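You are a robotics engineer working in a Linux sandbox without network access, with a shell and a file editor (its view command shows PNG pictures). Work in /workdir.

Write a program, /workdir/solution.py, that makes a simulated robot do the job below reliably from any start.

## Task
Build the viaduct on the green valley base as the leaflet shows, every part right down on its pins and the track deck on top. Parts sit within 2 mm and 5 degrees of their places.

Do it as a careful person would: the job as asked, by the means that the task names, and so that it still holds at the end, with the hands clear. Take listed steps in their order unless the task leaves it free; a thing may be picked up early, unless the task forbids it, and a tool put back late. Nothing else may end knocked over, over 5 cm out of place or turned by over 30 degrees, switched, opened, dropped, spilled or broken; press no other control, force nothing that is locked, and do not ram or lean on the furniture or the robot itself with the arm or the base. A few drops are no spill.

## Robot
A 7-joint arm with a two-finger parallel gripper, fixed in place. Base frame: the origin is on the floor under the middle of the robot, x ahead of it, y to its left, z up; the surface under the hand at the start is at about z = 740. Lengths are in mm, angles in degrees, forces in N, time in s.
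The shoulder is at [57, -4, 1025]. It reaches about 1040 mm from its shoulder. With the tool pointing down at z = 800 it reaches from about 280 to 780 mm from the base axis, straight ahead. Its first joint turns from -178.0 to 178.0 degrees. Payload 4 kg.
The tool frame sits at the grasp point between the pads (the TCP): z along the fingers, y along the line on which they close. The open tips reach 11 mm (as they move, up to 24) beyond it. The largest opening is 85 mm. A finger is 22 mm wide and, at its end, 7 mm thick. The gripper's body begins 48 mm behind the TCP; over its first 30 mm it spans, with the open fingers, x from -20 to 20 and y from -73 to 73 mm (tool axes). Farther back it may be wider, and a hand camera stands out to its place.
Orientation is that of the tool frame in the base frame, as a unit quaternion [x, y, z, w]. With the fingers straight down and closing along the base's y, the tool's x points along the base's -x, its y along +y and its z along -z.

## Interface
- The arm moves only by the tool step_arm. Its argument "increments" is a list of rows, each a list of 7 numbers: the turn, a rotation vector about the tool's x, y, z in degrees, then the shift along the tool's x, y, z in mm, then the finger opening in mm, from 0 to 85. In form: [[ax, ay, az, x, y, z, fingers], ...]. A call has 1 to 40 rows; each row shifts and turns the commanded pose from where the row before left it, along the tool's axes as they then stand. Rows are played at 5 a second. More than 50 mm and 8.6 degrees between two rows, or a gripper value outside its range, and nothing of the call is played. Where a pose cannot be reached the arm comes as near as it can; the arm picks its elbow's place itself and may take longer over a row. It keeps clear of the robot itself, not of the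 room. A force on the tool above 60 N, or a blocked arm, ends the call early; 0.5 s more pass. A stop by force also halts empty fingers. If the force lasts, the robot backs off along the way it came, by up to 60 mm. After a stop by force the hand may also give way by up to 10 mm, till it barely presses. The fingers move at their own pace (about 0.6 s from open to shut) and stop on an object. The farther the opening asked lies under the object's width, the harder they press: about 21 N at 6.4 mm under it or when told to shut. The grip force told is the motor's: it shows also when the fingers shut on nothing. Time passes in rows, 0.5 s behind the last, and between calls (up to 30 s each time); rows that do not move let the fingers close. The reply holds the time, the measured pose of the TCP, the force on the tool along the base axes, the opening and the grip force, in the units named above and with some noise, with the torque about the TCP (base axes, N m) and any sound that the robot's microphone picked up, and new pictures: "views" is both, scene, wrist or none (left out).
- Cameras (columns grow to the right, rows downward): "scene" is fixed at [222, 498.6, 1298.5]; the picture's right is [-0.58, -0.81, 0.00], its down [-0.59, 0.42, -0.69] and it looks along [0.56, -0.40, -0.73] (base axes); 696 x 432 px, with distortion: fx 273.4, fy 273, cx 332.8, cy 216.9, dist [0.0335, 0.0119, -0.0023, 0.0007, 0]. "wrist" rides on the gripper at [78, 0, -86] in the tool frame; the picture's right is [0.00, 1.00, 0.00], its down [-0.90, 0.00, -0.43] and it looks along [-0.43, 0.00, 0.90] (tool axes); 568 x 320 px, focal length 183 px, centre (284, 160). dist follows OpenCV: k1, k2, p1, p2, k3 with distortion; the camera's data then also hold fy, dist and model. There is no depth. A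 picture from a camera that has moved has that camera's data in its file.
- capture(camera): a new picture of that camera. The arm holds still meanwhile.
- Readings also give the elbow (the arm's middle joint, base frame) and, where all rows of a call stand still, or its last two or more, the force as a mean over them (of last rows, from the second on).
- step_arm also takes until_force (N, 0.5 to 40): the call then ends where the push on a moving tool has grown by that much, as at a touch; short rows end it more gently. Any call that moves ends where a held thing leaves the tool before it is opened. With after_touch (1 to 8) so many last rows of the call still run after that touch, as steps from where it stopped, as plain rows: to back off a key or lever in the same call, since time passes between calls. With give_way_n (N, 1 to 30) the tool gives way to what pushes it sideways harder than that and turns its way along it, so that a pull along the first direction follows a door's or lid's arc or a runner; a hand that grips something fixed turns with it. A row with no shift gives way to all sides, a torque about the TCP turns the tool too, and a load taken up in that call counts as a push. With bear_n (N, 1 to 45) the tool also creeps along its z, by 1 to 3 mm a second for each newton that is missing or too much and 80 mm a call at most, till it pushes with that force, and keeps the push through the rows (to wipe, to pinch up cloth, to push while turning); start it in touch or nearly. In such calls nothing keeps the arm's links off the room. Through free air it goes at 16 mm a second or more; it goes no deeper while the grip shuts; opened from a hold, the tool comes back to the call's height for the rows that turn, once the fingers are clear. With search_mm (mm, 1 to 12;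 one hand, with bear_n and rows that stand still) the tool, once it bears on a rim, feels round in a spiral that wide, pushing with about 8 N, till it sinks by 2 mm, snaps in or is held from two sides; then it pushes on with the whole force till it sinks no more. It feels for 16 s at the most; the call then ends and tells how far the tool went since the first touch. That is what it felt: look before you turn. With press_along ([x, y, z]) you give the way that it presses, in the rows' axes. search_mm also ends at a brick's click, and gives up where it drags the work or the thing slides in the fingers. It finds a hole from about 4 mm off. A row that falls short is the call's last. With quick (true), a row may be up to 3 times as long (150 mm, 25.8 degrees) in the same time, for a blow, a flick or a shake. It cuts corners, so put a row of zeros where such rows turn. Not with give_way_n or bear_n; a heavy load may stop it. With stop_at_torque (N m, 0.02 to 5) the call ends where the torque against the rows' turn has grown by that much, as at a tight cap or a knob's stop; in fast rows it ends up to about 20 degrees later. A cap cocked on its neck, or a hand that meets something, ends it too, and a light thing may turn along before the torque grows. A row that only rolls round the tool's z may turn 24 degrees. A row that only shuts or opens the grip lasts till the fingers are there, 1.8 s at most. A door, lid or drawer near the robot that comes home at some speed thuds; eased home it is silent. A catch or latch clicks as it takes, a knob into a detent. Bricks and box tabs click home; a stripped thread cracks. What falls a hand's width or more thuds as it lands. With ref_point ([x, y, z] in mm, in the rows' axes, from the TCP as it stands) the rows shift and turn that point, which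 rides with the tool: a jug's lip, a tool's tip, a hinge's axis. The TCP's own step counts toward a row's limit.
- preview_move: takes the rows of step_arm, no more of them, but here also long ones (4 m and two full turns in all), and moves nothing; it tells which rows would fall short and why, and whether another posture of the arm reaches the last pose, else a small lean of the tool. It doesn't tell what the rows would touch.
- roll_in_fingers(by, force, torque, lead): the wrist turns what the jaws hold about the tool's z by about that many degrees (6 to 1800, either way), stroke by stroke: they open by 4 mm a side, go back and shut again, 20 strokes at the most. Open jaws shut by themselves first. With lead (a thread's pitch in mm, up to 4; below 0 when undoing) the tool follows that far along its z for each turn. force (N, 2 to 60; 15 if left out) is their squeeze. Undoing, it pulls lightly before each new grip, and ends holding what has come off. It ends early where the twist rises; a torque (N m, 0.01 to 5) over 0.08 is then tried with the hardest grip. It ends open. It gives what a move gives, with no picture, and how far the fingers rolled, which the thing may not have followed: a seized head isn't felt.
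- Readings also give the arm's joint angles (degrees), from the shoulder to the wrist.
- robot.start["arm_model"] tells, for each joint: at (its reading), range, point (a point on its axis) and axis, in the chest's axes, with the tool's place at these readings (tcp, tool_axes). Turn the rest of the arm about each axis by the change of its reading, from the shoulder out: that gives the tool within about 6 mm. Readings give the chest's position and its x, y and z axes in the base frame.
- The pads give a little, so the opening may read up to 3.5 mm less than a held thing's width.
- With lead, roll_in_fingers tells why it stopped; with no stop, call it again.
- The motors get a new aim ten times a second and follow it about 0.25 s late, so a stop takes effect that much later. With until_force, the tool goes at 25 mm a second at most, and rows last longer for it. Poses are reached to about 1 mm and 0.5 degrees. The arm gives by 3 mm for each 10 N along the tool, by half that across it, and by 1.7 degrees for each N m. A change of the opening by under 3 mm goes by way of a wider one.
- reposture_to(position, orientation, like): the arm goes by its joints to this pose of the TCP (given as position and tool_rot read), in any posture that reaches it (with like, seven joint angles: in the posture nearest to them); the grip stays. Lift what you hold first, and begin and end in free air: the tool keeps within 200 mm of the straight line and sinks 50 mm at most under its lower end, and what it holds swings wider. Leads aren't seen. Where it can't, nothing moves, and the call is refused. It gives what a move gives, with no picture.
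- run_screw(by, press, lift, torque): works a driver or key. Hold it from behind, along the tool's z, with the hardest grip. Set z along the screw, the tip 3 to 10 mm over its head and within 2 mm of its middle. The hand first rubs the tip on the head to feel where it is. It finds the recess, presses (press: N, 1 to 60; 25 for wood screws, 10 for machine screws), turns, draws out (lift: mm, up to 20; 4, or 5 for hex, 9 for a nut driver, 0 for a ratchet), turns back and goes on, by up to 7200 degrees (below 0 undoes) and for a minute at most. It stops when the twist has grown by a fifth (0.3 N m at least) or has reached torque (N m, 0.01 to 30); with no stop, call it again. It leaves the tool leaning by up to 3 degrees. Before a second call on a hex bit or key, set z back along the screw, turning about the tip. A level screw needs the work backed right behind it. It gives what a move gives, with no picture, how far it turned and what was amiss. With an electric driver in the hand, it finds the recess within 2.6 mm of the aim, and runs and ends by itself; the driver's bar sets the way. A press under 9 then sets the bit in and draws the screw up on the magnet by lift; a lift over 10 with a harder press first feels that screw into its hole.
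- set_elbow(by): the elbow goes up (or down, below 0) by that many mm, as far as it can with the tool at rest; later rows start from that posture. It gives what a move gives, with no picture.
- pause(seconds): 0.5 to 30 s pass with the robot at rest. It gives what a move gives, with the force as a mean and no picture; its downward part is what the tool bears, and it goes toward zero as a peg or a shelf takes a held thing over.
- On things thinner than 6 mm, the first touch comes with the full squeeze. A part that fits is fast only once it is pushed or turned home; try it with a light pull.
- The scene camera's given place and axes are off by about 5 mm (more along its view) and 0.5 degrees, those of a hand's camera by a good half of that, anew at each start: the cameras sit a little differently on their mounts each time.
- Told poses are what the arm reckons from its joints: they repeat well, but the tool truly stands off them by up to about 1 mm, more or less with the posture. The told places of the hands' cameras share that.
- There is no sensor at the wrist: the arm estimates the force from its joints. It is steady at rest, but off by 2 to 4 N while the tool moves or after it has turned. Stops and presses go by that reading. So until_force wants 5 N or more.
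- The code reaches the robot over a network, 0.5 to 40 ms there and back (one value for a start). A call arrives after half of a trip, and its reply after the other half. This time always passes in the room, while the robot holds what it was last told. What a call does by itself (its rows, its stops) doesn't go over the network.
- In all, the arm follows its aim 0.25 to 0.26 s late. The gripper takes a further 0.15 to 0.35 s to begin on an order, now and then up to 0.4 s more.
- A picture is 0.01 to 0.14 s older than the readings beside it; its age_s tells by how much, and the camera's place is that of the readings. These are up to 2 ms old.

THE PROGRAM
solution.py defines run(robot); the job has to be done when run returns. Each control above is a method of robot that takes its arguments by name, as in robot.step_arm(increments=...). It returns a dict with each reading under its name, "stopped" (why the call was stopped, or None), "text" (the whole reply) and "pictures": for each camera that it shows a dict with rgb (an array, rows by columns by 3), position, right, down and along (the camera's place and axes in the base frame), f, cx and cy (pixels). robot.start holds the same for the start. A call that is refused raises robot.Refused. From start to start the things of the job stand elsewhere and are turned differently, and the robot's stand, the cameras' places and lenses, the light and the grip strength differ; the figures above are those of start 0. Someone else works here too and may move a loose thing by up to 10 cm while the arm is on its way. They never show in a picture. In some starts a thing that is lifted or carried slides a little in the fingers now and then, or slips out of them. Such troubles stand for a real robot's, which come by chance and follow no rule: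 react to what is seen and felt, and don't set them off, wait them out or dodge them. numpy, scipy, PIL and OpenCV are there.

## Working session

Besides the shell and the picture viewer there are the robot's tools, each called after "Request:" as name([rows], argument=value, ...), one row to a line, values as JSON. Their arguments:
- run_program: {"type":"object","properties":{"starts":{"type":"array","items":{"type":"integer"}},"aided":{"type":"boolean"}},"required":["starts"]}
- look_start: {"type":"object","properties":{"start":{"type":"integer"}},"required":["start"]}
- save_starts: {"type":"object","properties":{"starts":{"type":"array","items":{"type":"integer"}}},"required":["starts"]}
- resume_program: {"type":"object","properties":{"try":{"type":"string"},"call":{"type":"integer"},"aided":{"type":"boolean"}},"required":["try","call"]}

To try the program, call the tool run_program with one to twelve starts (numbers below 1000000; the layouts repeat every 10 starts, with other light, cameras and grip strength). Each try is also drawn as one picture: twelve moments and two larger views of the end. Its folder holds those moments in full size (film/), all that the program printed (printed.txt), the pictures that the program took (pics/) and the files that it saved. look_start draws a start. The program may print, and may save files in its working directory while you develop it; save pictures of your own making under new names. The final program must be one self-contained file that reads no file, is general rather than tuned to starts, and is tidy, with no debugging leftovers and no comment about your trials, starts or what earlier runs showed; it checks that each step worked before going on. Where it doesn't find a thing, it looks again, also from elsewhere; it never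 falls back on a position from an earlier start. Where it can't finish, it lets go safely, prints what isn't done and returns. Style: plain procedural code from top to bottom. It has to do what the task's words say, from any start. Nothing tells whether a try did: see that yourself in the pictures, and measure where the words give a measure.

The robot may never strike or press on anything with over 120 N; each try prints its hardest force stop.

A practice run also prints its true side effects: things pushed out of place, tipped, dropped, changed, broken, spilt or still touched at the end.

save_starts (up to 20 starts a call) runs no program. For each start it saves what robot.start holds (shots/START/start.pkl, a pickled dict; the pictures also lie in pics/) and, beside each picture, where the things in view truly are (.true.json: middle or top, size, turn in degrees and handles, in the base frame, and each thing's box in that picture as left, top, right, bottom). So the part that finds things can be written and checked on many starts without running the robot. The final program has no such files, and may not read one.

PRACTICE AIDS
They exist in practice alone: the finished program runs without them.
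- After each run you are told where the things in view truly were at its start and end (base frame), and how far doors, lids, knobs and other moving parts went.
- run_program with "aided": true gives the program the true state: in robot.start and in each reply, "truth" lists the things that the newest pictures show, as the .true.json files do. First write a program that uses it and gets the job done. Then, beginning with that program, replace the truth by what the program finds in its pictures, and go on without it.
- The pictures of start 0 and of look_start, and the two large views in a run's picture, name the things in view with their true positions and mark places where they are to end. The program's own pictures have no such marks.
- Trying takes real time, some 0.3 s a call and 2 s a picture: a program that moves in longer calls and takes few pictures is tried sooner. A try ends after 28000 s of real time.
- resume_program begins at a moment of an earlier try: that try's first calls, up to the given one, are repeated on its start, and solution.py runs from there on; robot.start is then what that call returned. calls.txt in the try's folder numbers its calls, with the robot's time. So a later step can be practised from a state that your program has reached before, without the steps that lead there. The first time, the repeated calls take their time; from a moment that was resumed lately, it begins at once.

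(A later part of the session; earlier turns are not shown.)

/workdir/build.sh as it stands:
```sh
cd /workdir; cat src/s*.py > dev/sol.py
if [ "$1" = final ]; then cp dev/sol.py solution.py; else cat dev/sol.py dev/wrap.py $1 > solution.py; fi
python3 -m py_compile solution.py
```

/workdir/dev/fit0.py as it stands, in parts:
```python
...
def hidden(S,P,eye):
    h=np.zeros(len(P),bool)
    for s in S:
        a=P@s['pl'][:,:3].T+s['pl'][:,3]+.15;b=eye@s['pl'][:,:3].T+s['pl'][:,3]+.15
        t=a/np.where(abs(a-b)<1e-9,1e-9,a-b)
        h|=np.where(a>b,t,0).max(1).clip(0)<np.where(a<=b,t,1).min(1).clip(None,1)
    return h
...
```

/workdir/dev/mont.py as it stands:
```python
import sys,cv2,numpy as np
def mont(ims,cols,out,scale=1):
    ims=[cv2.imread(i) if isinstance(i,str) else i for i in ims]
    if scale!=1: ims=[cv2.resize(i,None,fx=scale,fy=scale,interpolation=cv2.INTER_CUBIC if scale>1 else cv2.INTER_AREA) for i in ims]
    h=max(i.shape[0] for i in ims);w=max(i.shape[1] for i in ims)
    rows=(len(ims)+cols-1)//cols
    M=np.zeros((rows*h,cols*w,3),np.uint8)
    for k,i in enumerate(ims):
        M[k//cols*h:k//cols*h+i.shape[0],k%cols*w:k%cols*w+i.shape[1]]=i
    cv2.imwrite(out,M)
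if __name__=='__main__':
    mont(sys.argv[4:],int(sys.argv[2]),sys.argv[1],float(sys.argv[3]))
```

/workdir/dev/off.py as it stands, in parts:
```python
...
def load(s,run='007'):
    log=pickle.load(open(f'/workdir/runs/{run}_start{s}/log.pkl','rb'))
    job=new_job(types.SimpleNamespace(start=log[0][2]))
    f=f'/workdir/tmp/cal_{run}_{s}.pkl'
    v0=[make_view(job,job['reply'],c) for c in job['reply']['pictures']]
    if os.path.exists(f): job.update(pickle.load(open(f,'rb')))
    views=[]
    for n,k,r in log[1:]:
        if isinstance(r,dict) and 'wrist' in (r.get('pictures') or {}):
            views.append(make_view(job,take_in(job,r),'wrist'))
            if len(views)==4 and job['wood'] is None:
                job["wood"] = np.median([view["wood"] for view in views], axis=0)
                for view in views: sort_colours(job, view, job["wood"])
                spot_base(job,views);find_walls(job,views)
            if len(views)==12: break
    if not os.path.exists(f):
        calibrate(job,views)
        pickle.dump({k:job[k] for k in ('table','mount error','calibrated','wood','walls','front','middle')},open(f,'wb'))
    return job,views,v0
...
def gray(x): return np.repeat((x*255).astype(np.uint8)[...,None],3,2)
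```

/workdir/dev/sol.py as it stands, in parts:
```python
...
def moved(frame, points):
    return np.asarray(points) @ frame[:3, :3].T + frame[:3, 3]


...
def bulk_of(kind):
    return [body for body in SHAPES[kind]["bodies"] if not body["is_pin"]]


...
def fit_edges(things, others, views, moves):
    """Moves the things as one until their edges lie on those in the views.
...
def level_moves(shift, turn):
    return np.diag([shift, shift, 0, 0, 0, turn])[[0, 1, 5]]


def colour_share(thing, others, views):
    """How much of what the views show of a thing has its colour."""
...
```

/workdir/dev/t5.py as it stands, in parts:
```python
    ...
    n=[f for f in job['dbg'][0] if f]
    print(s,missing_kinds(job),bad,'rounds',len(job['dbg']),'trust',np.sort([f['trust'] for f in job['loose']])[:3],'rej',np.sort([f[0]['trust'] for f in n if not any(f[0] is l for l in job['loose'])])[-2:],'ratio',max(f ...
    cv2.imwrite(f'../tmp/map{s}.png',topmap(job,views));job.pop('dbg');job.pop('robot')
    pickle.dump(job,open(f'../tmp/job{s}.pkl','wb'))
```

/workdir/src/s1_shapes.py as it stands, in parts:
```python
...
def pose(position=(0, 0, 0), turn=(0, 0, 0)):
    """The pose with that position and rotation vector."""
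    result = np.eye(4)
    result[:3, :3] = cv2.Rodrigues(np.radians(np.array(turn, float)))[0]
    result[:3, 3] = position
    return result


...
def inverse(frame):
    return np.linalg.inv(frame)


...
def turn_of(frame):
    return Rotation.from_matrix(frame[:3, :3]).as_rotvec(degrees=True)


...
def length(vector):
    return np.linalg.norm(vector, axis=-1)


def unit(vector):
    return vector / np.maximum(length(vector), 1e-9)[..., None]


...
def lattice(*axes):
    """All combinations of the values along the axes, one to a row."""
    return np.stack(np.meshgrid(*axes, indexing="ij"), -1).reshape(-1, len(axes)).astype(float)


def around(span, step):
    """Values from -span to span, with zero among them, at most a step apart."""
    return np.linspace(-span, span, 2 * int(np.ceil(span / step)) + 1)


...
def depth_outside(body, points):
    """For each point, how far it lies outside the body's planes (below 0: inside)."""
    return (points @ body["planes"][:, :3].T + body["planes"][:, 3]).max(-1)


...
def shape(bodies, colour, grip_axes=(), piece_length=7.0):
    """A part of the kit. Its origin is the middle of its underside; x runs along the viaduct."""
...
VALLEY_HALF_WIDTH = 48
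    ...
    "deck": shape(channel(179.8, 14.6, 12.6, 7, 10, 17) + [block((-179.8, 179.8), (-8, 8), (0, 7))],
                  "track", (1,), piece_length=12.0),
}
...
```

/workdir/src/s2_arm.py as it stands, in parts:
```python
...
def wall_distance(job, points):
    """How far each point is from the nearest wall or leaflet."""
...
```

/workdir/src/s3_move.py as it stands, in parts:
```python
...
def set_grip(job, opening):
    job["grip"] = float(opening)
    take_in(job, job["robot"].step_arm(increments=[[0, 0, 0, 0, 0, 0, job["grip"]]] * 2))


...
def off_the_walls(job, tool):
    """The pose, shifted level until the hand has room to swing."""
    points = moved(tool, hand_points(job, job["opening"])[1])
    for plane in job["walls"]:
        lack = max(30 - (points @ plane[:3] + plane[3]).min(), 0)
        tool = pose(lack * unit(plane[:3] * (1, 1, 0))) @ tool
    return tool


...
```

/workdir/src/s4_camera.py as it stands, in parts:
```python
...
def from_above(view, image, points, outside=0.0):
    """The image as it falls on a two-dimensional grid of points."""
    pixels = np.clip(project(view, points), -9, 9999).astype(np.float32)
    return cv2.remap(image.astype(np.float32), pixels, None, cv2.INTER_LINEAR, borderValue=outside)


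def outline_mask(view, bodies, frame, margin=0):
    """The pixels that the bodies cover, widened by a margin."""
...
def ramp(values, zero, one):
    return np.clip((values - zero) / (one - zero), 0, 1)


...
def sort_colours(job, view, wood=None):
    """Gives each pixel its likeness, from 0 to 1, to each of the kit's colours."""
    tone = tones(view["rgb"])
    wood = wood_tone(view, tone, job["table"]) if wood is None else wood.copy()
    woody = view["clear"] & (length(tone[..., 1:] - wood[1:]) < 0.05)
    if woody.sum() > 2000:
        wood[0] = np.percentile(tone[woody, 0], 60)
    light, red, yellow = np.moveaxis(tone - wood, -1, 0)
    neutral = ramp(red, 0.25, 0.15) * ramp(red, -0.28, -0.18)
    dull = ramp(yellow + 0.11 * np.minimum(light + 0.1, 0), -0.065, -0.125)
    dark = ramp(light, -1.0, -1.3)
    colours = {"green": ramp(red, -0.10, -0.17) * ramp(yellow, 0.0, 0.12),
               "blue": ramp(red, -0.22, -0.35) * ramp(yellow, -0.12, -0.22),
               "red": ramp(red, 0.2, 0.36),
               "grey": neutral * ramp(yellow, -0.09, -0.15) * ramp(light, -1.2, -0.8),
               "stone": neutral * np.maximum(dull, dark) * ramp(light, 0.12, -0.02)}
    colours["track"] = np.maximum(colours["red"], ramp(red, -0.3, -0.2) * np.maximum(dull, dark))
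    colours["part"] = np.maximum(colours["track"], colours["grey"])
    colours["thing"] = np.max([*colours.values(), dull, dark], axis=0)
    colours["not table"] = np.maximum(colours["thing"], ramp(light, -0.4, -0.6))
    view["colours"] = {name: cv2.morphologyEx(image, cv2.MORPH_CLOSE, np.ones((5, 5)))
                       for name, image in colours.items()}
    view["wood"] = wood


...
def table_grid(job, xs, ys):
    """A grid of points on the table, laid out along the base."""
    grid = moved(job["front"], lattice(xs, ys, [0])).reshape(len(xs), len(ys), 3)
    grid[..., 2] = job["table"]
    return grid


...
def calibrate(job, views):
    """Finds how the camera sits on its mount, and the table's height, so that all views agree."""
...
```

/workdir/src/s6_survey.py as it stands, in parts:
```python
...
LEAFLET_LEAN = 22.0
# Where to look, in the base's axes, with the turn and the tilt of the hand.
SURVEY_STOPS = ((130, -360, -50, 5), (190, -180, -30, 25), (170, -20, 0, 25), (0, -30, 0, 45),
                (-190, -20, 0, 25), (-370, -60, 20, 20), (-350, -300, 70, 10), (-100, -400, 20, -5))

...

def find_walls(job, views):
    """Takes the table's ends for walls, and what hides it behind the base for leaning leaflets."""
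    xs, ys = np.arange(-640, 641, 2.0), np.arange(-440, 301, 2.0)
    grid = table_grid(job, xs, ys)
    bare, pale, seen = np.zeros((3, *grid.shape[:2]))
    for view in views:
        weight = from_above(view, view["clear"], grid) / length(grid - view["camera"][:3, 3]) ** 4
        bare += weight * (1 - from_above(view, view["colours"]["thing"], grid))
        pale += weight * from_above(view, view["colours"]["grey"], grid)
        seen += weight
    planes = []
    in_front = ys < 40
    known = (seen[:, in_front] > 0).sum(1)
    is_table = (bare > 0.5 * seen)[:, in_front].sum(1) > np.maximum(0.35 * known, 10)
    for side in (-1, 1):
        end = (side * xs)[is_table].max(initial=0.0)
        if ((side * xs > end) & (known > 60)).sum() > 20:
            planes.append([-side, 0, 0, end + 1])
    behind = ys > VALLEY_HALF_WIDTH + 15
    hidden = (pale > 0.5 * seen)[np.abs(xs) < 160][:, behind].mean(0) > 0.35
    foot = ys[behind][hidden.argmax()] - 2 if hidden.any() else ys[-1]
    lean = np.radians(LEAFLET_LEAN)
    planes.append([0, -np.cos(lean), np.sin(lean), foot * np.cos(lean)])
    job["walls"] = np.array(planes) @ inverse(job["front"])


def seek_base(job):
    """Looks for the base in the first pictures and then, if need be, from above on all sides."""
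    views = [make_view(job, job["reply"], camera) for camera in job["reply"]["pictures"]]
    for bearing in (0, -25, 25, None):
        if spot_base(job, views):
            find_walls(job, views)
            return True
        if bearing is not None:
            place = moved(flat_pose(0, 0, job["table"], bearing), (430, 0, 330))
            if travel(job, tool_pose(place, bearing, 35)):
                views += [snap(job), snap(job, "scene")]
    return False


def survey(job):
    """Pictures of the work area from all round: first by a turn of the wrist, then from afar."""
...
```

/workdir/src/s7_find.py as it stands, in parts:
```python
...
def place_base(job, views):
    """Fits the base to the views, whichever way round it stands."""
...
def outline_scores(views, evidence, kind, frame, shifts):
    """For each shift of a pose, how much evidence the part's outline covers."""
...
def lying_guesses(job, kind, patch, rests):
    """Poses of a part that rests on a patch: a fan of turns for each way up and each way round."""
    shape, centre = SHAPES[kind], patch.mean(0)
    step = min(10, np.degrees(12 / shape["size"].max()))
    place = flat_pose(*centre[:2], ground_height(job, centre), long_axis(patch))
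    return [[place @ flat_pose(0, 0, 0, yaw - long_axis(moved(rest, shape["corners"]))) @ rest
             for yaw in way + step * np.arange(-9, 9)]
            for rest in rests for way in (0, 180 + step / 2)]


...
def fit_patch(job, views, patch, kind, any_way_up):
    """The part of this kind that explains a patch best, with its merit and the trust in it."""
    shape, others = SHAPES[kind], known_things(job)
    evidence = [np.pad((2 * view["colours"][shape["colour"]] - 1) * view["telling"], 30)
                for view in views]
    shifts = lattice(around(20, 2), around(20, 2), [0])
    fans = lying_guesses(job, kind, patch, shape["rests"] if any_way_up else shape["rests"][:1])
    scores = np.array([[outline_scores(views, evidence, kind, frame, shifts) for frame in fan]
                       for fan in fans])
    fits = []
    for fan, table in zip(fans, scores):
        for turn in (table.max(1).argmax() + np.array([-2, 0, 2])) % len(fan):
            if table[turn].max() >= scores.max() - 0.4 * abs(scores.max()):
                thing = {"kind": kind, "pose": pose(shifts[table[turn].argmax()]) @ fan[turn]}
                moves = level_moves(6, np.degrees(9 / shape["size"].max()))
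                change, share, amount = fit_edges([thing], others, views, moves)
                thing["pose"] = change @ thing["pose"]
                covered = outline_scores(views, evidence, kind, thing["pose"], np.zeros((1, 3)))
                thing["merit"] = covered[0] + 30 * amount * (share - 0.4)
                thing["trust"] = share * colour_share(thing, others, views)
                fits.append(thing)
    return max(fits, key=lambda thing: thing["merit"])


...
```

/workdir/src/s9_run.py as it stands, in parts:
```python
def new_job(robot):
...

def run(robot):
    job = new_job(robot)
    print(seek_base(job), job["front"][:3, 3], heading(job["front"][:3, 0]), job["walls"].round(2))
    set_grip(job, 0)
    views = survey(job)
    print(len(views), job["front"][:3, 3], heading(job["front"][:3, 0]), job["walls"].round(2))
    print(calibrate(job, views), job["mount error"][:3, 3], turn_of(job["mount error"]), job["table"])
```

```bash
cd /workdir && python3 - <<'EOF'
p='src/s4_camera.py';s=open(p).read()
i=s.index('    neutral = ramp(red, 0.25');j=s.index('    view["colours"] = {name')
s=s[:i]+'''    green = ramp(red, -0.10, -0.17) * ramp(yellow, 0.0, 0.12)
    neutral = ramp(red, 0.25, 0.15) * ramp(red, -0.28, -0.18) * (1 - green)
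    dull = ramp(yellow + 1.2 * red + 0.27 * np.clip(light, -1.25, 0), -0.12, -0.19)
    colours = {"green": green,
               "blue": ramp(red, -0.22, -0.35) * ramp(yellow, -0.12, -0.22),
               "red": ramp(red, 0.2, 0.36),
               "grey": neutral * ramp(yellow, -0.09, -0.15) * ramp(light, -1.2, -0.8),
               "stone": neutral * dull * ramp(light, 0.12, -0.02)}
    colours["part"] = np.max([colours["red"], colours["grey"], neutral * dull], axis=0)
    colours["thing"] = np.max([*colours.values(), dull, ramp(light, -1.0, -1.3)], axis=0)
    colours["not table"] = np.maximum(colours["thing"], ramp(light, -0.4, -0.6))
'''+s[j:]
open(p,'w').write(s)
p='src/s1_shapes.py';s=open(p).read()
s=s.replace('"track", (1,)','"part", (1,)')
open(p,'w').write(s)
p='src/s2_arm.py';s=open(p).read()
s=s.replace('''    for plane in job["walls"]:
        distance = np.minimum(distance, points @ plane[:3] + plane[3])
''','''    for wall in job["walls"]:
        distance = np.minimum(distance, depth_outside(wall, points))
''')
open(p,'w').write(s)
p='src/s3_move.py';s=open(p).read()
s=s.replace('''    for plane in job["walls"]:
        lack = max(30 - (points @ plane[:3] + plane[3]).min(), 0)
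        tool = pose(lack * unit(plane[:3] * (1, 1, 0))) @ tool
''','''    for wall in job["walls"]:
        lack = max(30 - depth_outside(wall, points).min(), 0)
        tool = pose(lack * unit(wall["planes"][0, :3] * (1, 1, 0))) @ tool
''')
open(p,'w').write(s)
p='src/s6_survey.py';s=open(p).read()
s=s.replace('''SURVEY_STOPS = ((130, -360, -50, 5), (190, -180, -30, 25), (170, -20, 0, 25), (0, -30, 0, 45),
                (-190, -20, 0, 25), (-370, -60, 20, 20), (-350, -300, 70, 10), (-100, -400, 20, -5))''',
'''SURVEY_STOPS = ((130, -360, -50, 5), (220, -150, -40, 20), (230, 60, -20, 20), (90, -70, 0, 20),
                (0, 70, 0, 22), (-130, -70, 0, 20), (-240, 70, 10, 22), (-370, -60, 20, 20),
                (-350, -300, 70, 10), (-100, -400, 20, -5))''')
i=s.index('def find_walls');j=s.index('def seek_base')
s=s[:i]+'''def leaflet_walls(job, xs, ys, hidden):
    """A leaning wall for each long straight line behind which the table is hidden."""
    deep = ndimage.binary_opening(ndimage.binary_closing(hidden, np.ones((3, 5))), np.ones((1, 25)))
    labels, count = ndimage.label(deep.any(1))
    walls = []
    for label in range(1, count + 1):
        x, foot = xs[labels == label], ys[deep.argmax(1)][labels == label]
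        while len(x) > 50:
            lines = lattice(around(0.25, 0.01), ys)
            on_line = np.abs(lines[:, :1] * (x - x.mean()) + lines[:, 1:] - foot) < 5
            on_line = ndimage.binary_opening(on_line[on_line.sum(1).argmax()], np.ones(10))
            if on_line.sum() < 40:
                break
            slope, offset = np.polyfit(x[on_line], foot[on_line], 1)
            left, right = x[on_line].min(), x[on_line].max()
            front = np.array([slope, -1, np.tan(np.radians(LEAFLET_LEAN)), offset - 2])
            margin = 10 if job["base"] else 1000
            walls.append([front / length(front[:3]), [-1, 0, 0, left - margin], [1, 0, 0, -right - margin]])
            x, foot = x[(x < left) | (x > right)], foot[(x < left) | (x > right)]
    return walls


def find_walls(job, views):
    """Takes the table's ends for walls, and what hides it behind the base for leaning leaflets."""
    xs, ys = np.arange(-640, 641, 2.0), np.arange(-440, 301, 2.0)
    grid = table_grid(job, xs, ys)
    bare, seen = np.zeros((2, *grid.shape[:2]))
    for view in views:
        clear = view["clear"] & ~outline_mask(view, bulk_of("base"), job["front"], 1)
        weight = from_above(view, clear, grid) / length(grid - view["camera"][:3, 3]) ** 4
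        bare += weight * (1 - from_above(view, view["colours"]["thing"], grid))
        seen += weight
    behind = ys > VALLEY_HALF_WIDTH + 10
    walls = leaflet_walls(job, xs, ys[behind], (bare < 0.25 * seen)[:, behind])
    job["dbg2"] = bare / (seen + 1e-30)
    known = (seen[:, ~behind] > 0).sum(1)
    is_table = (bare > 0.5 * seen)[:, ~behind].sum(1) > np.maximum(0.35 * known, 10)
    for side in (-1, 1):
        end = (side * xs)[is_table].max(initial=0.0)
        if ((side * xs > end) & (known > 60)).sum() > 20:
            walls.append([[-side, 0, 0, end + 1]])
    job["walls"] = [{"planes": np.array(planes) @ inverse(job["front"])} for planes in walls]


'''+s[j:]
open(p,'w').write(s)
p='src/s7_find.py';s=open(p).read()
s=s.replace('''             for yaw in way + step * np.arange(-9, 9)]
            for rest in rests for way in (0, 180 + step / 2)]''','''             for yaw in way + around(min(15, 4 * step), step)]
            for rest in rests
            for way in range(0, 180 if abs(rest[2, 2]) > 0.99 and kind != "abutment" else 360, 45)]''').replace("step = min(10, np","step = min(15, np")
i=s.index('        for turn in (table.max(1)');j=s.index('    return max(fits, key=lambda thing: thing["merit"])')
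s=s[:i]+'''        if table.max() >= scores.max() - 0.4 * abs(scores.max()):
            turn, shift = np.unravel_index(table.argmax(), table.shape)
            thing = {"kind": kind, "pose": pose(shifts[shift]) @ fan[turn]}
            for reach in (9, 3):
                moves = level_moves(reach, np.degrees(2 * reach / shape["size"].max()))
                change, share, amount = fit_edges([thing], others, views, moves)
                thing["pose"] = change @ thing["pose"]
            covered = outline_scores(views, evidence, kind, thing["pose"], np.zeros((1, 3)))
            thing["merit"] = covered[0] + 30 * amount * (share - 0.4)
            thing["trust"] = share * colour_share(thing, others, views)
            fits.append(thing)
'''+s[j:]
open(p,'w').write(s)
p='src/s9_run.py';s=open(p).read()
i=s.index('def run(')
s=s[:i]+'''def run(robot):
    job = new_job(robot)
    print(seek_base(job))
    set_grip(job, 0)
    views = survey(job)
    print(len(views), calibrate(job, views), job["mount error"][:3, 3], turn_of(job["mount error"]), job["table"])
'''
open(p,'w').write(s)
EOF
bash build.sh; cd dev; cat > t2.py <<'EOF'
from off import *
def wallmap(job):
    im=np.ascontiguousarray(gray(job['dbg2'].clip(0,1)));g=table_grid(job,np.arange(-640, 641, 2.0), np.arange(-440, 301, 2.0))
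    im[(wall_distance(job,g.reshape(-1,3))<0).reshape(g.shape[:2]),2]=180
    return im.transpose(1,0,2)[::-1][:200]
if __name__=='__main__':
  ims=[]
  for s in (0,3,4,6):
    job,views,v0=load(s);find_walls(job,v0);ims.append(wallmap(job));find_walls(job,views[:4]);ims.append(wallmap(job));place_base(job,views);ims.append(wallmap(job))
  mont(ims,3,'../tmp/a.png',.7)
EOF
python3 t2.py
```

```text
(no output)
```

View /workdir/tmp/a.png

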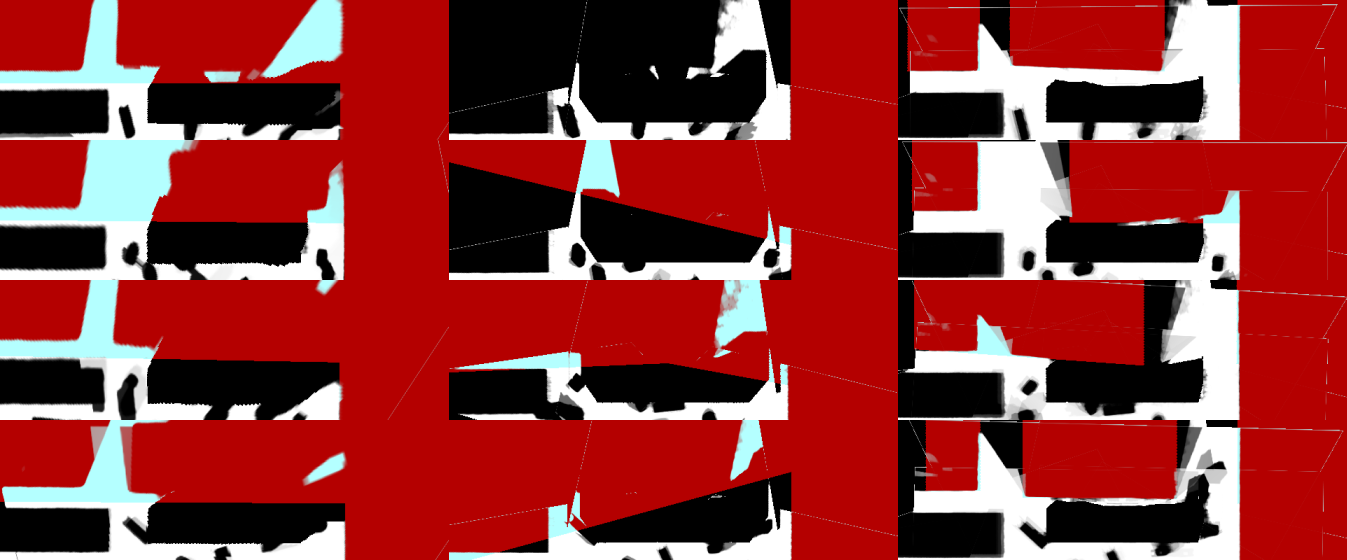

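```bash
cd /workdir && python3 - <<'EOF'
p='src/s6_survey.py';s=open(p).read()
i=s.index('def leaflet_walls');j=s.index('def find_walls')
s=s[:i]+'''def leaning_wall(slope, offset, left, right):
    front = np.array([slope, -1, np.tan(np.radians(LEAFLET_LEAN)), offset])
    return [front / length(front[:3]), [-1, 0, 0, left], [1, 0, 0, -right]]


def leaflet_walls(xs, ys, hidden):
    """A leaning wall for each long straight line behind which the table is hidden."""
    deep = ndimage.binary_opening(ndimage.binary_closing(hidden, np.ones((3, 5))), np.ones((1, 25)))
    foot = np.where(deep.any(1), ys[deep.argmax(1)], np.inf)
    lines = lattice(around(0.25, 0.01), np.arange(-100, 300, 2)) @ [xs, np.ones_like(xs)]
    walls = []
    for _ in range(3):
        line = lines[(np.abs(lines - foot) < 5).sum(1).argmax()]
        runs = ndimage.label(foot < line + 12)[0]
        votes = np.bincount(runs[np.abs(line - foot) < 5], minlength=1)
        if votes.max() > 40:
            run = runs == votes.argmax()
            on_line = run & (np.abs(line - foot) < 5)
            walls.append(leaning_wall(*np.polyfit(xs[on_line], foot[on_line] - 2, 1),
                                      xs[run].min() - 10, xs[run].max() + 10))
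            foot[run] = np.inf
    return walls


'''+s[j:]
s=s.replace('''    walls = leaflet_walls(job, xs, ys[behind], (bare < 0.25 * seen)[:, behind])
''','''    walls = leaflet_walls(xs, ys[behind], (bare < 0.25 * seen)[:, behind]) if job["base"] else []
    walls = walls or [leaning_wall(0, VALLEY_HALF_WIDTH, -2000, 2000)]
''').replace('''        clear = view["clear"] & ~outline_mask(view, bulk_of("base"), job["front"], 1)
        weight = from_above(view, clear, grid)''','''        weight = from_above(view, view["clear"], grid)''')
open(p,'w').write(s)
EOF
bash build.sh
```

```text
(no output)
```

Request:
run_program(starts=[11,14,16,17])

```text
start 11: the program ran to its end; ended at 60 s after 29 calls; force stops 0; side effects: none; picture: runs/008_start11/film.png
truly, at the start (base frame, mm): stone abutment middle [606.0, -172.0, 771.0], turned -38.0 degrees; stone abutment middle [616.0, 161.0, 771.0], turned -178.0 degrees; pier footing middle [399.0, 251.0, 751.0], turned -94.0 degrees; short stone pier middle [703.0, -209.0, 763.0], turned 86.0 degrees; pier cap middle [623.0, -101.0, 748.0], turned 10.0 degrees; pier footing middle [458.0, 358.0, 751.0], turned -129.0 degrees; tall stone pier middle [567.0, -234.0, 775.0], turned -102.0 degrees; pier cap middle [541.0, 410.0, 748.0], turned -175.0 degrees; pier footing middle [587.0, 35.0, 751.0], turned -118.0 degrees; medium stone pier middle [540.0, -110.0, 769.0], turned 94.0 degrees; pier cap middle [558.0, 103.0, 748.0], turned -62.0 degrees; girder span middle [364.0, 149.0, 748.0], turned 120.0 degrees; girder span middle [644.0, 276.0, 748.0], turned -128.0 degrees; girder span middle [402.0, -63.0, 748.0], turned 66.0 degrees; girder span middle [378.0, -197.0, 748.0],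 turned 60.0 degrees; track deck middle [492.0, 43.0, 748.0], turned -90.0 degrees
truly, at the end (base frame, mm): stone abutment middle [606.0, -172.0, 771.0], turned -38.0 degrees; stone abutment middle [616.0, 161.0, 771.0], turned -178.0 degrees; pier footing middle [399.0, 251.0, 751.0], turned -94.0 degrees; short stone pier middle [703.0, -209.0, 763.0], turned 86.0 degrees; pier cap middle [623.0, -101.0, 748.0], turned 10.0 degrees; pier footing middle [458.0, 358.0, 751.0], turned -129.0 degrees; tall stone pier middle [567.0, -234.0, 775.0], turned -102.0 degrees; pier cap middle [541.0, 410.0, 748.0], turned -175.0 degrees; pier footing middle [587.0, 35.0, 751.0], turned -118.0 degrees; medium stone pier middle [540.0, -110.0, 769.0], turned 94.0 degrees; pier cap middle [558.0, 103.0, 748.0], turned -62.0 degrees; girder span middle [364.0, 149.0, 748.0], turned 120.0 degrees; girder span middle [644.0, 276.0, 748.0], turned -128.0 degrees; girder span middle [402.0, -63.0, 748.0], turned 66.0 degrees; girder span middle [378.0, -197.0, 748.0], turned 60.0 degrees; track deck middle [492.0, 43.0, 748.0], turned -90.0 degrees

start 14: the program ran to its end; ended at 62 s after 29 calls; force stops 0; side effects: none; picture: runs/008_start14/film.png
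truly, at the start (base frame, mm): stone abutment middle [390.0, -193.0, 771.0], turned 147.0 degrees; stone abutment middle [626.0, 319.0, 771.0], turned -164.0 degrees; pier footing middle [556.0, 245.0, 751.0], turned 125.0 degrees; short stone pier middle [418.0, -73.0, 763.0], turned 109.0 degrees; pier cap middle [437.0, 358.0, 748.0], turned -133.0 degrees; pier footing middle [604.0, -60.0, 751.0], turned 103.0 degrees; tall stone pier middle [324.0, -97.0, 775.0], turned -178.0 degrees; pier cap middle [711.0, 309.0, 748.0], turned 50.0 degrees; pier footing middle [591.0, 78.0, 751.0], turned -174.0 degrees; medium stone pier middle [650.0, 134.0, 769.0], turned -62.0 degrees; pier cap middle [374.0, 35.0, 748.0], turned 95.0 degrees; girder span middle [401.0, 232.0, 748.0], turned 51.0 degrees; girder span middle [647.0, 52.0, 748.0], turned -84.0 degrees; girder span middle [521.0, -214.0, 748.0], turned -16.0 degrees; girder span middle [563.0, -140.0, 748.0], turned -31.0 degrees; track deck middle [477.0, 103.0, 748.0], turned -90.0 degrees
truly, at the end (base frame, mm): stone abutment middle [390.0, -193.0, 771.0], turned 147.0 degrees; stone abutment middle [626.0, 319.0, 771.0], turned -164.0 degrees; pier footing middle [556.0, 245.0, 751.0], turned 125.0 degrees; short stone pier middle [418.0, -73.0, 763.0], turned 109.0 degrees; pier cap middle [437.0, 358.0, 748.0], turned -133.0 degrees; pier footing middle [604.0, -60.0, 751.0], turned 103.0 degrees; tall stone pier middle [324.0, -97.0, 775.0], turned -178.0 degrees; pier cap middle [711.0, 309.0, 748.0], turned 50.0 degrees; pier footing middle [591.0, 78.0, 751.0], turned -174.0 degrees; medium stone pier middle [650.0, 134.0, 769.0], turned -62.0 degrees; pier cap middle [374.0, 35.0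, 748.0], turned 95.0 degrees; girder span middle [401.0, 232.0, 748.0], turned 51.0 degrees; girder span middle [647.0, 52.0, 748.0], turned -84.0 degrees; girder span middle [521.0, -214.0, 748.0], turned -16.0 degrees; girder span middle [563.0, -140.0, 748.0], turned -31.0 degrees; track deck middle [477.0, 103.0, 748.0], turned -90.0 degrees

start 16: the program ran to its end; ended at 63 s after 29 calls; force stops 0; side effects: none; picture: runs/008_start16/film.png
truly, at the start (base frame, mm): stone abutment middle [795.0, -266.0, 771.0], turned 22.0 degrees; stone abutment middle [361.0, 102.0, 771.0], turned 108.0 degrees; pier footing middle [513.0, 265.0, 751.0], turned 58.0 degrees; short stone pier middle [318.0, -243.0, 763.0], turned -23.0 degrees; pier cap middle [704.0, -307.0, 748.0], turned -179.0 degrees; pier footing middle [433.0, 48.0, 751.0], turned -129.0 degrees; tall stone pier middle [371.0, -128.0, 775.0], turned -11.0 degrees; pier cap middle [582.0, 201.0, 748.0], turned 166.0 degrees; pier footing middle [594.0, 62.0, 751.0], turned 152.0 degrees; medium stone pier middle [644.0, -170.0, 769.0], turned -174.0 degrees; pier cap middle [449.0, -68.0, 748.0], turned 145.0 degrees; girder span middle [689.0, 196.0, 748.0], turned 47.0 degrees; girder span middle [602.0, -40.0, 748.0], turned 25.0 degrees; girder span middle [572.0, -227.0, 748.0], turned 121.0 degrees; girder span middle [424.0, -305.0, 748.0], turned 118.0 degrees; track deck middle [505.0, -63.0, 748.0], turned -90.0 degrees
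truly, at the end (base frame, mm): stone abutment middle [795.0, -266.0, 771.0], turned 22.0 degrees; stone abutment middle [361.0, 102.0, 771.0], turned 108.0 degrees; pier footing middle [513.0, 265.0, 751.0], turned 58.0 degrees; short stone pier middle [318.0, -243.0, 763.0], turned -23.0 degrees; pier footing middle [433.0, 48.0, 751.0], turned -129.0 degrees; tall stone pier middle [371.0, -128.0, 775.0], turned -11.0 degrees; pier cap middle [582.0, 201.0, 748.0], turned 166.0 degrees; pier footing middle [594.0, 62.0, 751.0], turned 152.0 degrees; medium stone pier middle [644.0, -170.0, 769.0], turned -174.0 degrees; pier cap middle [449.0, -68.0, 748.0], turned 145.0 degrees; girder span middle [689.0, 196.0, 748.0], turned 47.0 degrees; girder span middle [602.0, -40.0, 748.0], turned 25.0 degrees; girder span middle [424.0, -305.0, 748.0], turned 118.0 degrees; track deck middle [505.0, -63.0, 748.0], turned -90.0 degrees; concrete buffer stop middle [494.0, 348.0, 754.0], turned -2.0 degrees

start 17: the program ran to its end; ended at 60 s after 29 calls; force stops 0; side effects: none; picture: runs/008_start17/film.png
truly, at the start (base frame, mm): stone abutment middle [463.0, 14.0, 771.0], turned 24.0 degrees; stone abutment middle [791.0, 287.0, 771.0], turned 57.0 degrees; pier footing middle [441.0, 160.0, 751.0], turned -89.0 degrees; short stone pier middle [538.0, -290.0, 763.0], turned 148.0 degrees; pier cap middle [507.0, -117.0, 748.0], turned -8.0 degrees; pier footing middle [429.0, 226.0, 751.0], turned 101.0 degrees; tall stone pier middle [422.0, -115.0, 775.0], turned -84.0 degrees; pier cap middle [663.0, -4.0, 748.0], turned 4.0 degrees; pier footing middle [631.0, 286.0, 751.0], turned 118.0 degrees; medium stone pier middle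 [638.0, -202.0, 769.0], turned -69.0 degrees; girder span middle [662.0, 99.0, 748.0], turned -102.0 degrees; girder span middle [719.0, 228.0, 748.0], turned 5.0 degrees; girder span middle [412.0, -211.0, 748.0], turned 17.0 degrees; girder span middle [676.0, -82.0, 748.0], turned 156.0 degrees; track deck middle [563.0, -27.0, 748.0], turned -88.0 degrees; concrete buffer stop middle [544.0, 398.0, 754.0], turned -2.0 degrees
truly, at the end (base frame, mm): stone abutment middle [463.0, 14.0, 771.0], turned 24.0 degrees; stone abutment middle [791.0, 287.0, 771.0], turned 57.0 degrees; pier footing middle [441.0, 160.0, 751.0], turned -89.0 degrees; short stone pier middle [538.0, -290.0, 763.0], turned 148.0 degrees; pier cap middle [507.0, -117.0, 748.0], turned -8.0 degrees; pier footing middle [429.0, 226.0, 751.0], turned 101.0 degrees; tall stone pier middle [422.0, -115.0, 775.0], turned -84.0 degrees; pier cap middle [663.0, -4.0, 748.0], turned 4.0 degrees; pier footing middle [631.0, 286.0, 751.0], turned 118.0 degrees; girder span middle [662.0, 99.0, 748.0], turned -102.0 degrees; girder span middle [719.0, 228.0, 748.0], turned 5.0 degrees; girder span middle [412.0, -211.0, 748.0], turned 17.0 degrees; girder span middle [676.0, -82.0, 748.0], turned 156.0 degrees; track deck middle [563.0, -27.0, 748.0], turned -88.0 degrees; concrete buffer stop middle [544.0, 398.0, 754.0], turned -2.0 degrees
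```

```bash
cd /workdir/dev && for s in 11 14 16 17; do head -c 400 ../runs/008_start$s/printed.txt | grep -v '^ *$'; done; sed -i "s/def load(s,run='007'):/def load(s,run=None):\n    run=run or sorted(glob.glob(f'\/workdir\/runs\/*_start{s}'))[-1].split('\/')[-1][:3]/; s/if len(views)==12: break/if len(views)==(12 if run=='007' else 14): break/" off.py; sed -i "s/,(job\['walls'\]@job\['front'\])\[:,3\].round())/)/; s/job.pop('dbg');/cv2.imwrite(f'..\/tmp\/wall{s}.png',__import__('t2').wallmap(job));job.pop('dbg');/" t5.py
export OMP_NUM_THREADS=1 OPENBLAS_NUM_THREADS=1; python3 t5.py 11 14 0 2 3 & python3 t5.py 16 17 5 8 19; wait; python3 mont.py ../tmp/a.png 2 1 ../tmp/wall{11,14,16,17}.png; python3 -c "
from off import *
job,views,v0=load(17)
for v in views: print(moved(inverse(job['front']),v['camera'][:3,3]).round(),end='')"
```

```text
True
14 True [-1.15 -1.82 -2.76] [0.32 0.26 0.05] 740.2079161312937
real 66 cpu 9 pics 15
True
14 True [1.16 1.92 5.02] [0.25 0.16 0.16] 740.7468996276732
real 64 cpu 8 pics 15
True
14 True [-1.38  1.49  8.18] [ 0.04 -0.05  0.21] 740.4702823003832
real 64 cpu 8 pics 15
True
14 True [ 2.48  0.39 -3.75] [ 0.05  0.   -0.19] 740.0946302918827
real 60 cpu 8 pics 15
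11 [] [] rounds 1 trust [0.48 0.67 0.67] rej [0.32 0.43] ratio 0.79 35 0.5 92
14 [] [] rounds 2 trust [0.64 0.65 0.73] rej [0.24 0.34] ratio 0.7 38 0.6 89
0 [] [] rounds 1 trust [0.64 0.64 0.67] rej [0.19 0.42] ratio 0.81 28 0.3 85
2 [] [] rounds 2 trust [0.44 0.6  0.6 ] rej [0.34 0.37] ratio 0.8 33 0.3 83
3 [] [] rounds 1 trust [0.56 0.69 0.7 ] rej [0.25 0.4 ] ratio 0.77 28 0.3 88
16 [] [] rounds 1 trust [0.55 0.72 0.73] rej [0.19 0.32] ratio 0.76 34 0.5 87
17 ['deck'] [] rounds 2 trust [0.51 0.58 0.58] rej [0.41 0.43] ratio 0.8 36 0.5 121
5 [] [] rounds 1 trust [0.54 0.66 0.71] rej [0.2  0.43] ratio 0.79 31 0.3 86
8 [] [] rounds 1 trust [0.47 0.67 0.71] rej [0.32 0.42] ratio 0.72 34 0.4 85
19 ['deck'] [] rounds 2 trust [0.59 0.61 0.61] rej [0.3  0.41] ratio 0.76 36 0.4 118
[ -40. -272.  261.][ -42. -163.  260.][  68. -161.  260.][  70. -271.  260.][ 172. -324.  268.][ 212. -164.  273.][227.  44. 274.][ 93. -86. 274.][  4.  45. 272.][-126.  -86.  274.][-232.   46.  272.][-362.  -74.  274.][-379. -289.  273.][-137. -306.  255.]
```

View /workdir/tmp/a.png

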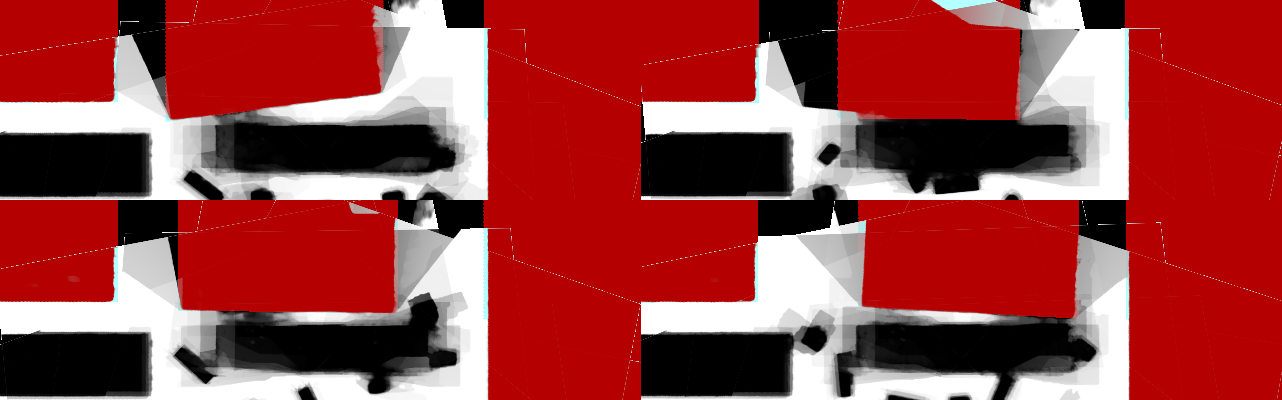

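```bash
cd /workdir && python3 - <<'EOF'
p='src/s4_camera.py';s=open(p).read()
s=s.replace('''               "grey": neutral * ramp(yellow, -0.09, -0.15) * ramp(light, -1.2, -0.8),''','''               "grey": neutral * pale * ramp(light, -1.5, -1.1),''')
s=s.replace('''    colours = {"green": green,''','''    pale = ramp(yellow + 0.08 * np.clip(light, -1, 0), -0.09, -0.15)
    colours = {"green": green,''')
s=s.replace('''np.max([colours["red"], colours["grey"], neutral * dull], axis=0)''','''np.max([colours["red"], neutral * dull, pale * ramp(red, -0.3, -0.2),
                              ramp(red - yellow, 0.12, 0.2)], axis=0)''')
open(p,'w').write(s)
p='src/s6_survey.py';s=open(p).read()
s=s.replace("foot < line + 12","foot < line + 40")
open(p,'w').write(s)
EOF
bash build.sh; cd dev; sed -i "s/np.sort(\[f\['trust'\] for f in job\['loose'\]\])\[:3\]/sorted((round(float(f['trust']),2),f['kind']) for f in job['loose'])[:3]/" t5.py
export OMP_NUM_THREADS=1 OPENBLAS_NUM_THREADS=1; python3 t5.py 11 14 0 2 3 4 & python3 t5.py 16 17 5 8 19 7; wait
```

```text
11 [] [] rounds 2 trust [(0.6, 'deck'), (0.67, 'abutment'), (0.68, 'medium pier')] rej [0.32 0.71] ratio 0.79 49 0.6 92
14 [] [] rounds 2 trust [(0.65, 'abutment'), (0.74, 'short pier'), (0.75, 'abutment')] rej [0.21 0.34] ratio 0.7 50 0.6 85
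0 [] [('deck', 'deck', array([  0.35,   6.53,   0.12, 179.7 ]), np.float64(0.6822473508323628))] rounds 1 trust [(0.64, 'tall pier'), (0.67, 'abutment'), (0.68, 'deck')] rej [0.19 0.42] ratio 0.81 40 0.5 85
2 [] [] rounds 2 trust [(0.57, 'deck'), (0.6, 'abutment'), (0.6, 'abutment')] rej [0.34 0.37] ratio 0.8 41 0.5 83
3 [] [] rounds 1 trust [(0.69, 'medium pier'), (0.7, 'deck'), (0.72, 'tall pier')] rej [0.25 0.4 ] ratio 0.77 47 0.6 86
4 [] [] rounds 1 trust [(0.52, 'deck'), (0.55, 'abutment'), (0.59, 'girder')] rej [0.2  0.36] ratio 0.73 44 0.5 90
16 [] [] rounds 1 trust [(0.65, 'deck'), (0.73, 'abutment'), (0.73, 'medium pier')] rej [0.19 0.32] ratio 0.76 40 0.7 88
17 [] [] rounds 1 trust [(0.51, 'girder'), (0.53, 'deck'), (0.58, 'short pier')] rej [0.28 0.41] ratio 0.81 47 0.5 90
5 [] [] rounds 1 trust [(0.66, 'medium pier'), (0.67, 'deck'), (0.71, 'abutment')] rej [0.2  0.43] ratio 0.79 41 0.6 86
8 [] [] rounds 1 trust [(0.61, 'deck'), (0.67, 'tall pier'), (0.71, 'abutment')] rej [0.19 0.42] ratio 0.72 51 0.6 84
19 [] [] rounds 1 trust [(0.55, 'deck'), (0.59, 'tall pier'), (0.61, 'abutment')] rej [0.22 0.3 ] ratio 0.76 52 0.6 86
7 [] [] rounds 1 trust [(0.66, 'deck'), (0.69, 'medium pier'), (0.72, 'cap')] rej [0.2  0.41] ratio 0.78 43 0.5 82
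```

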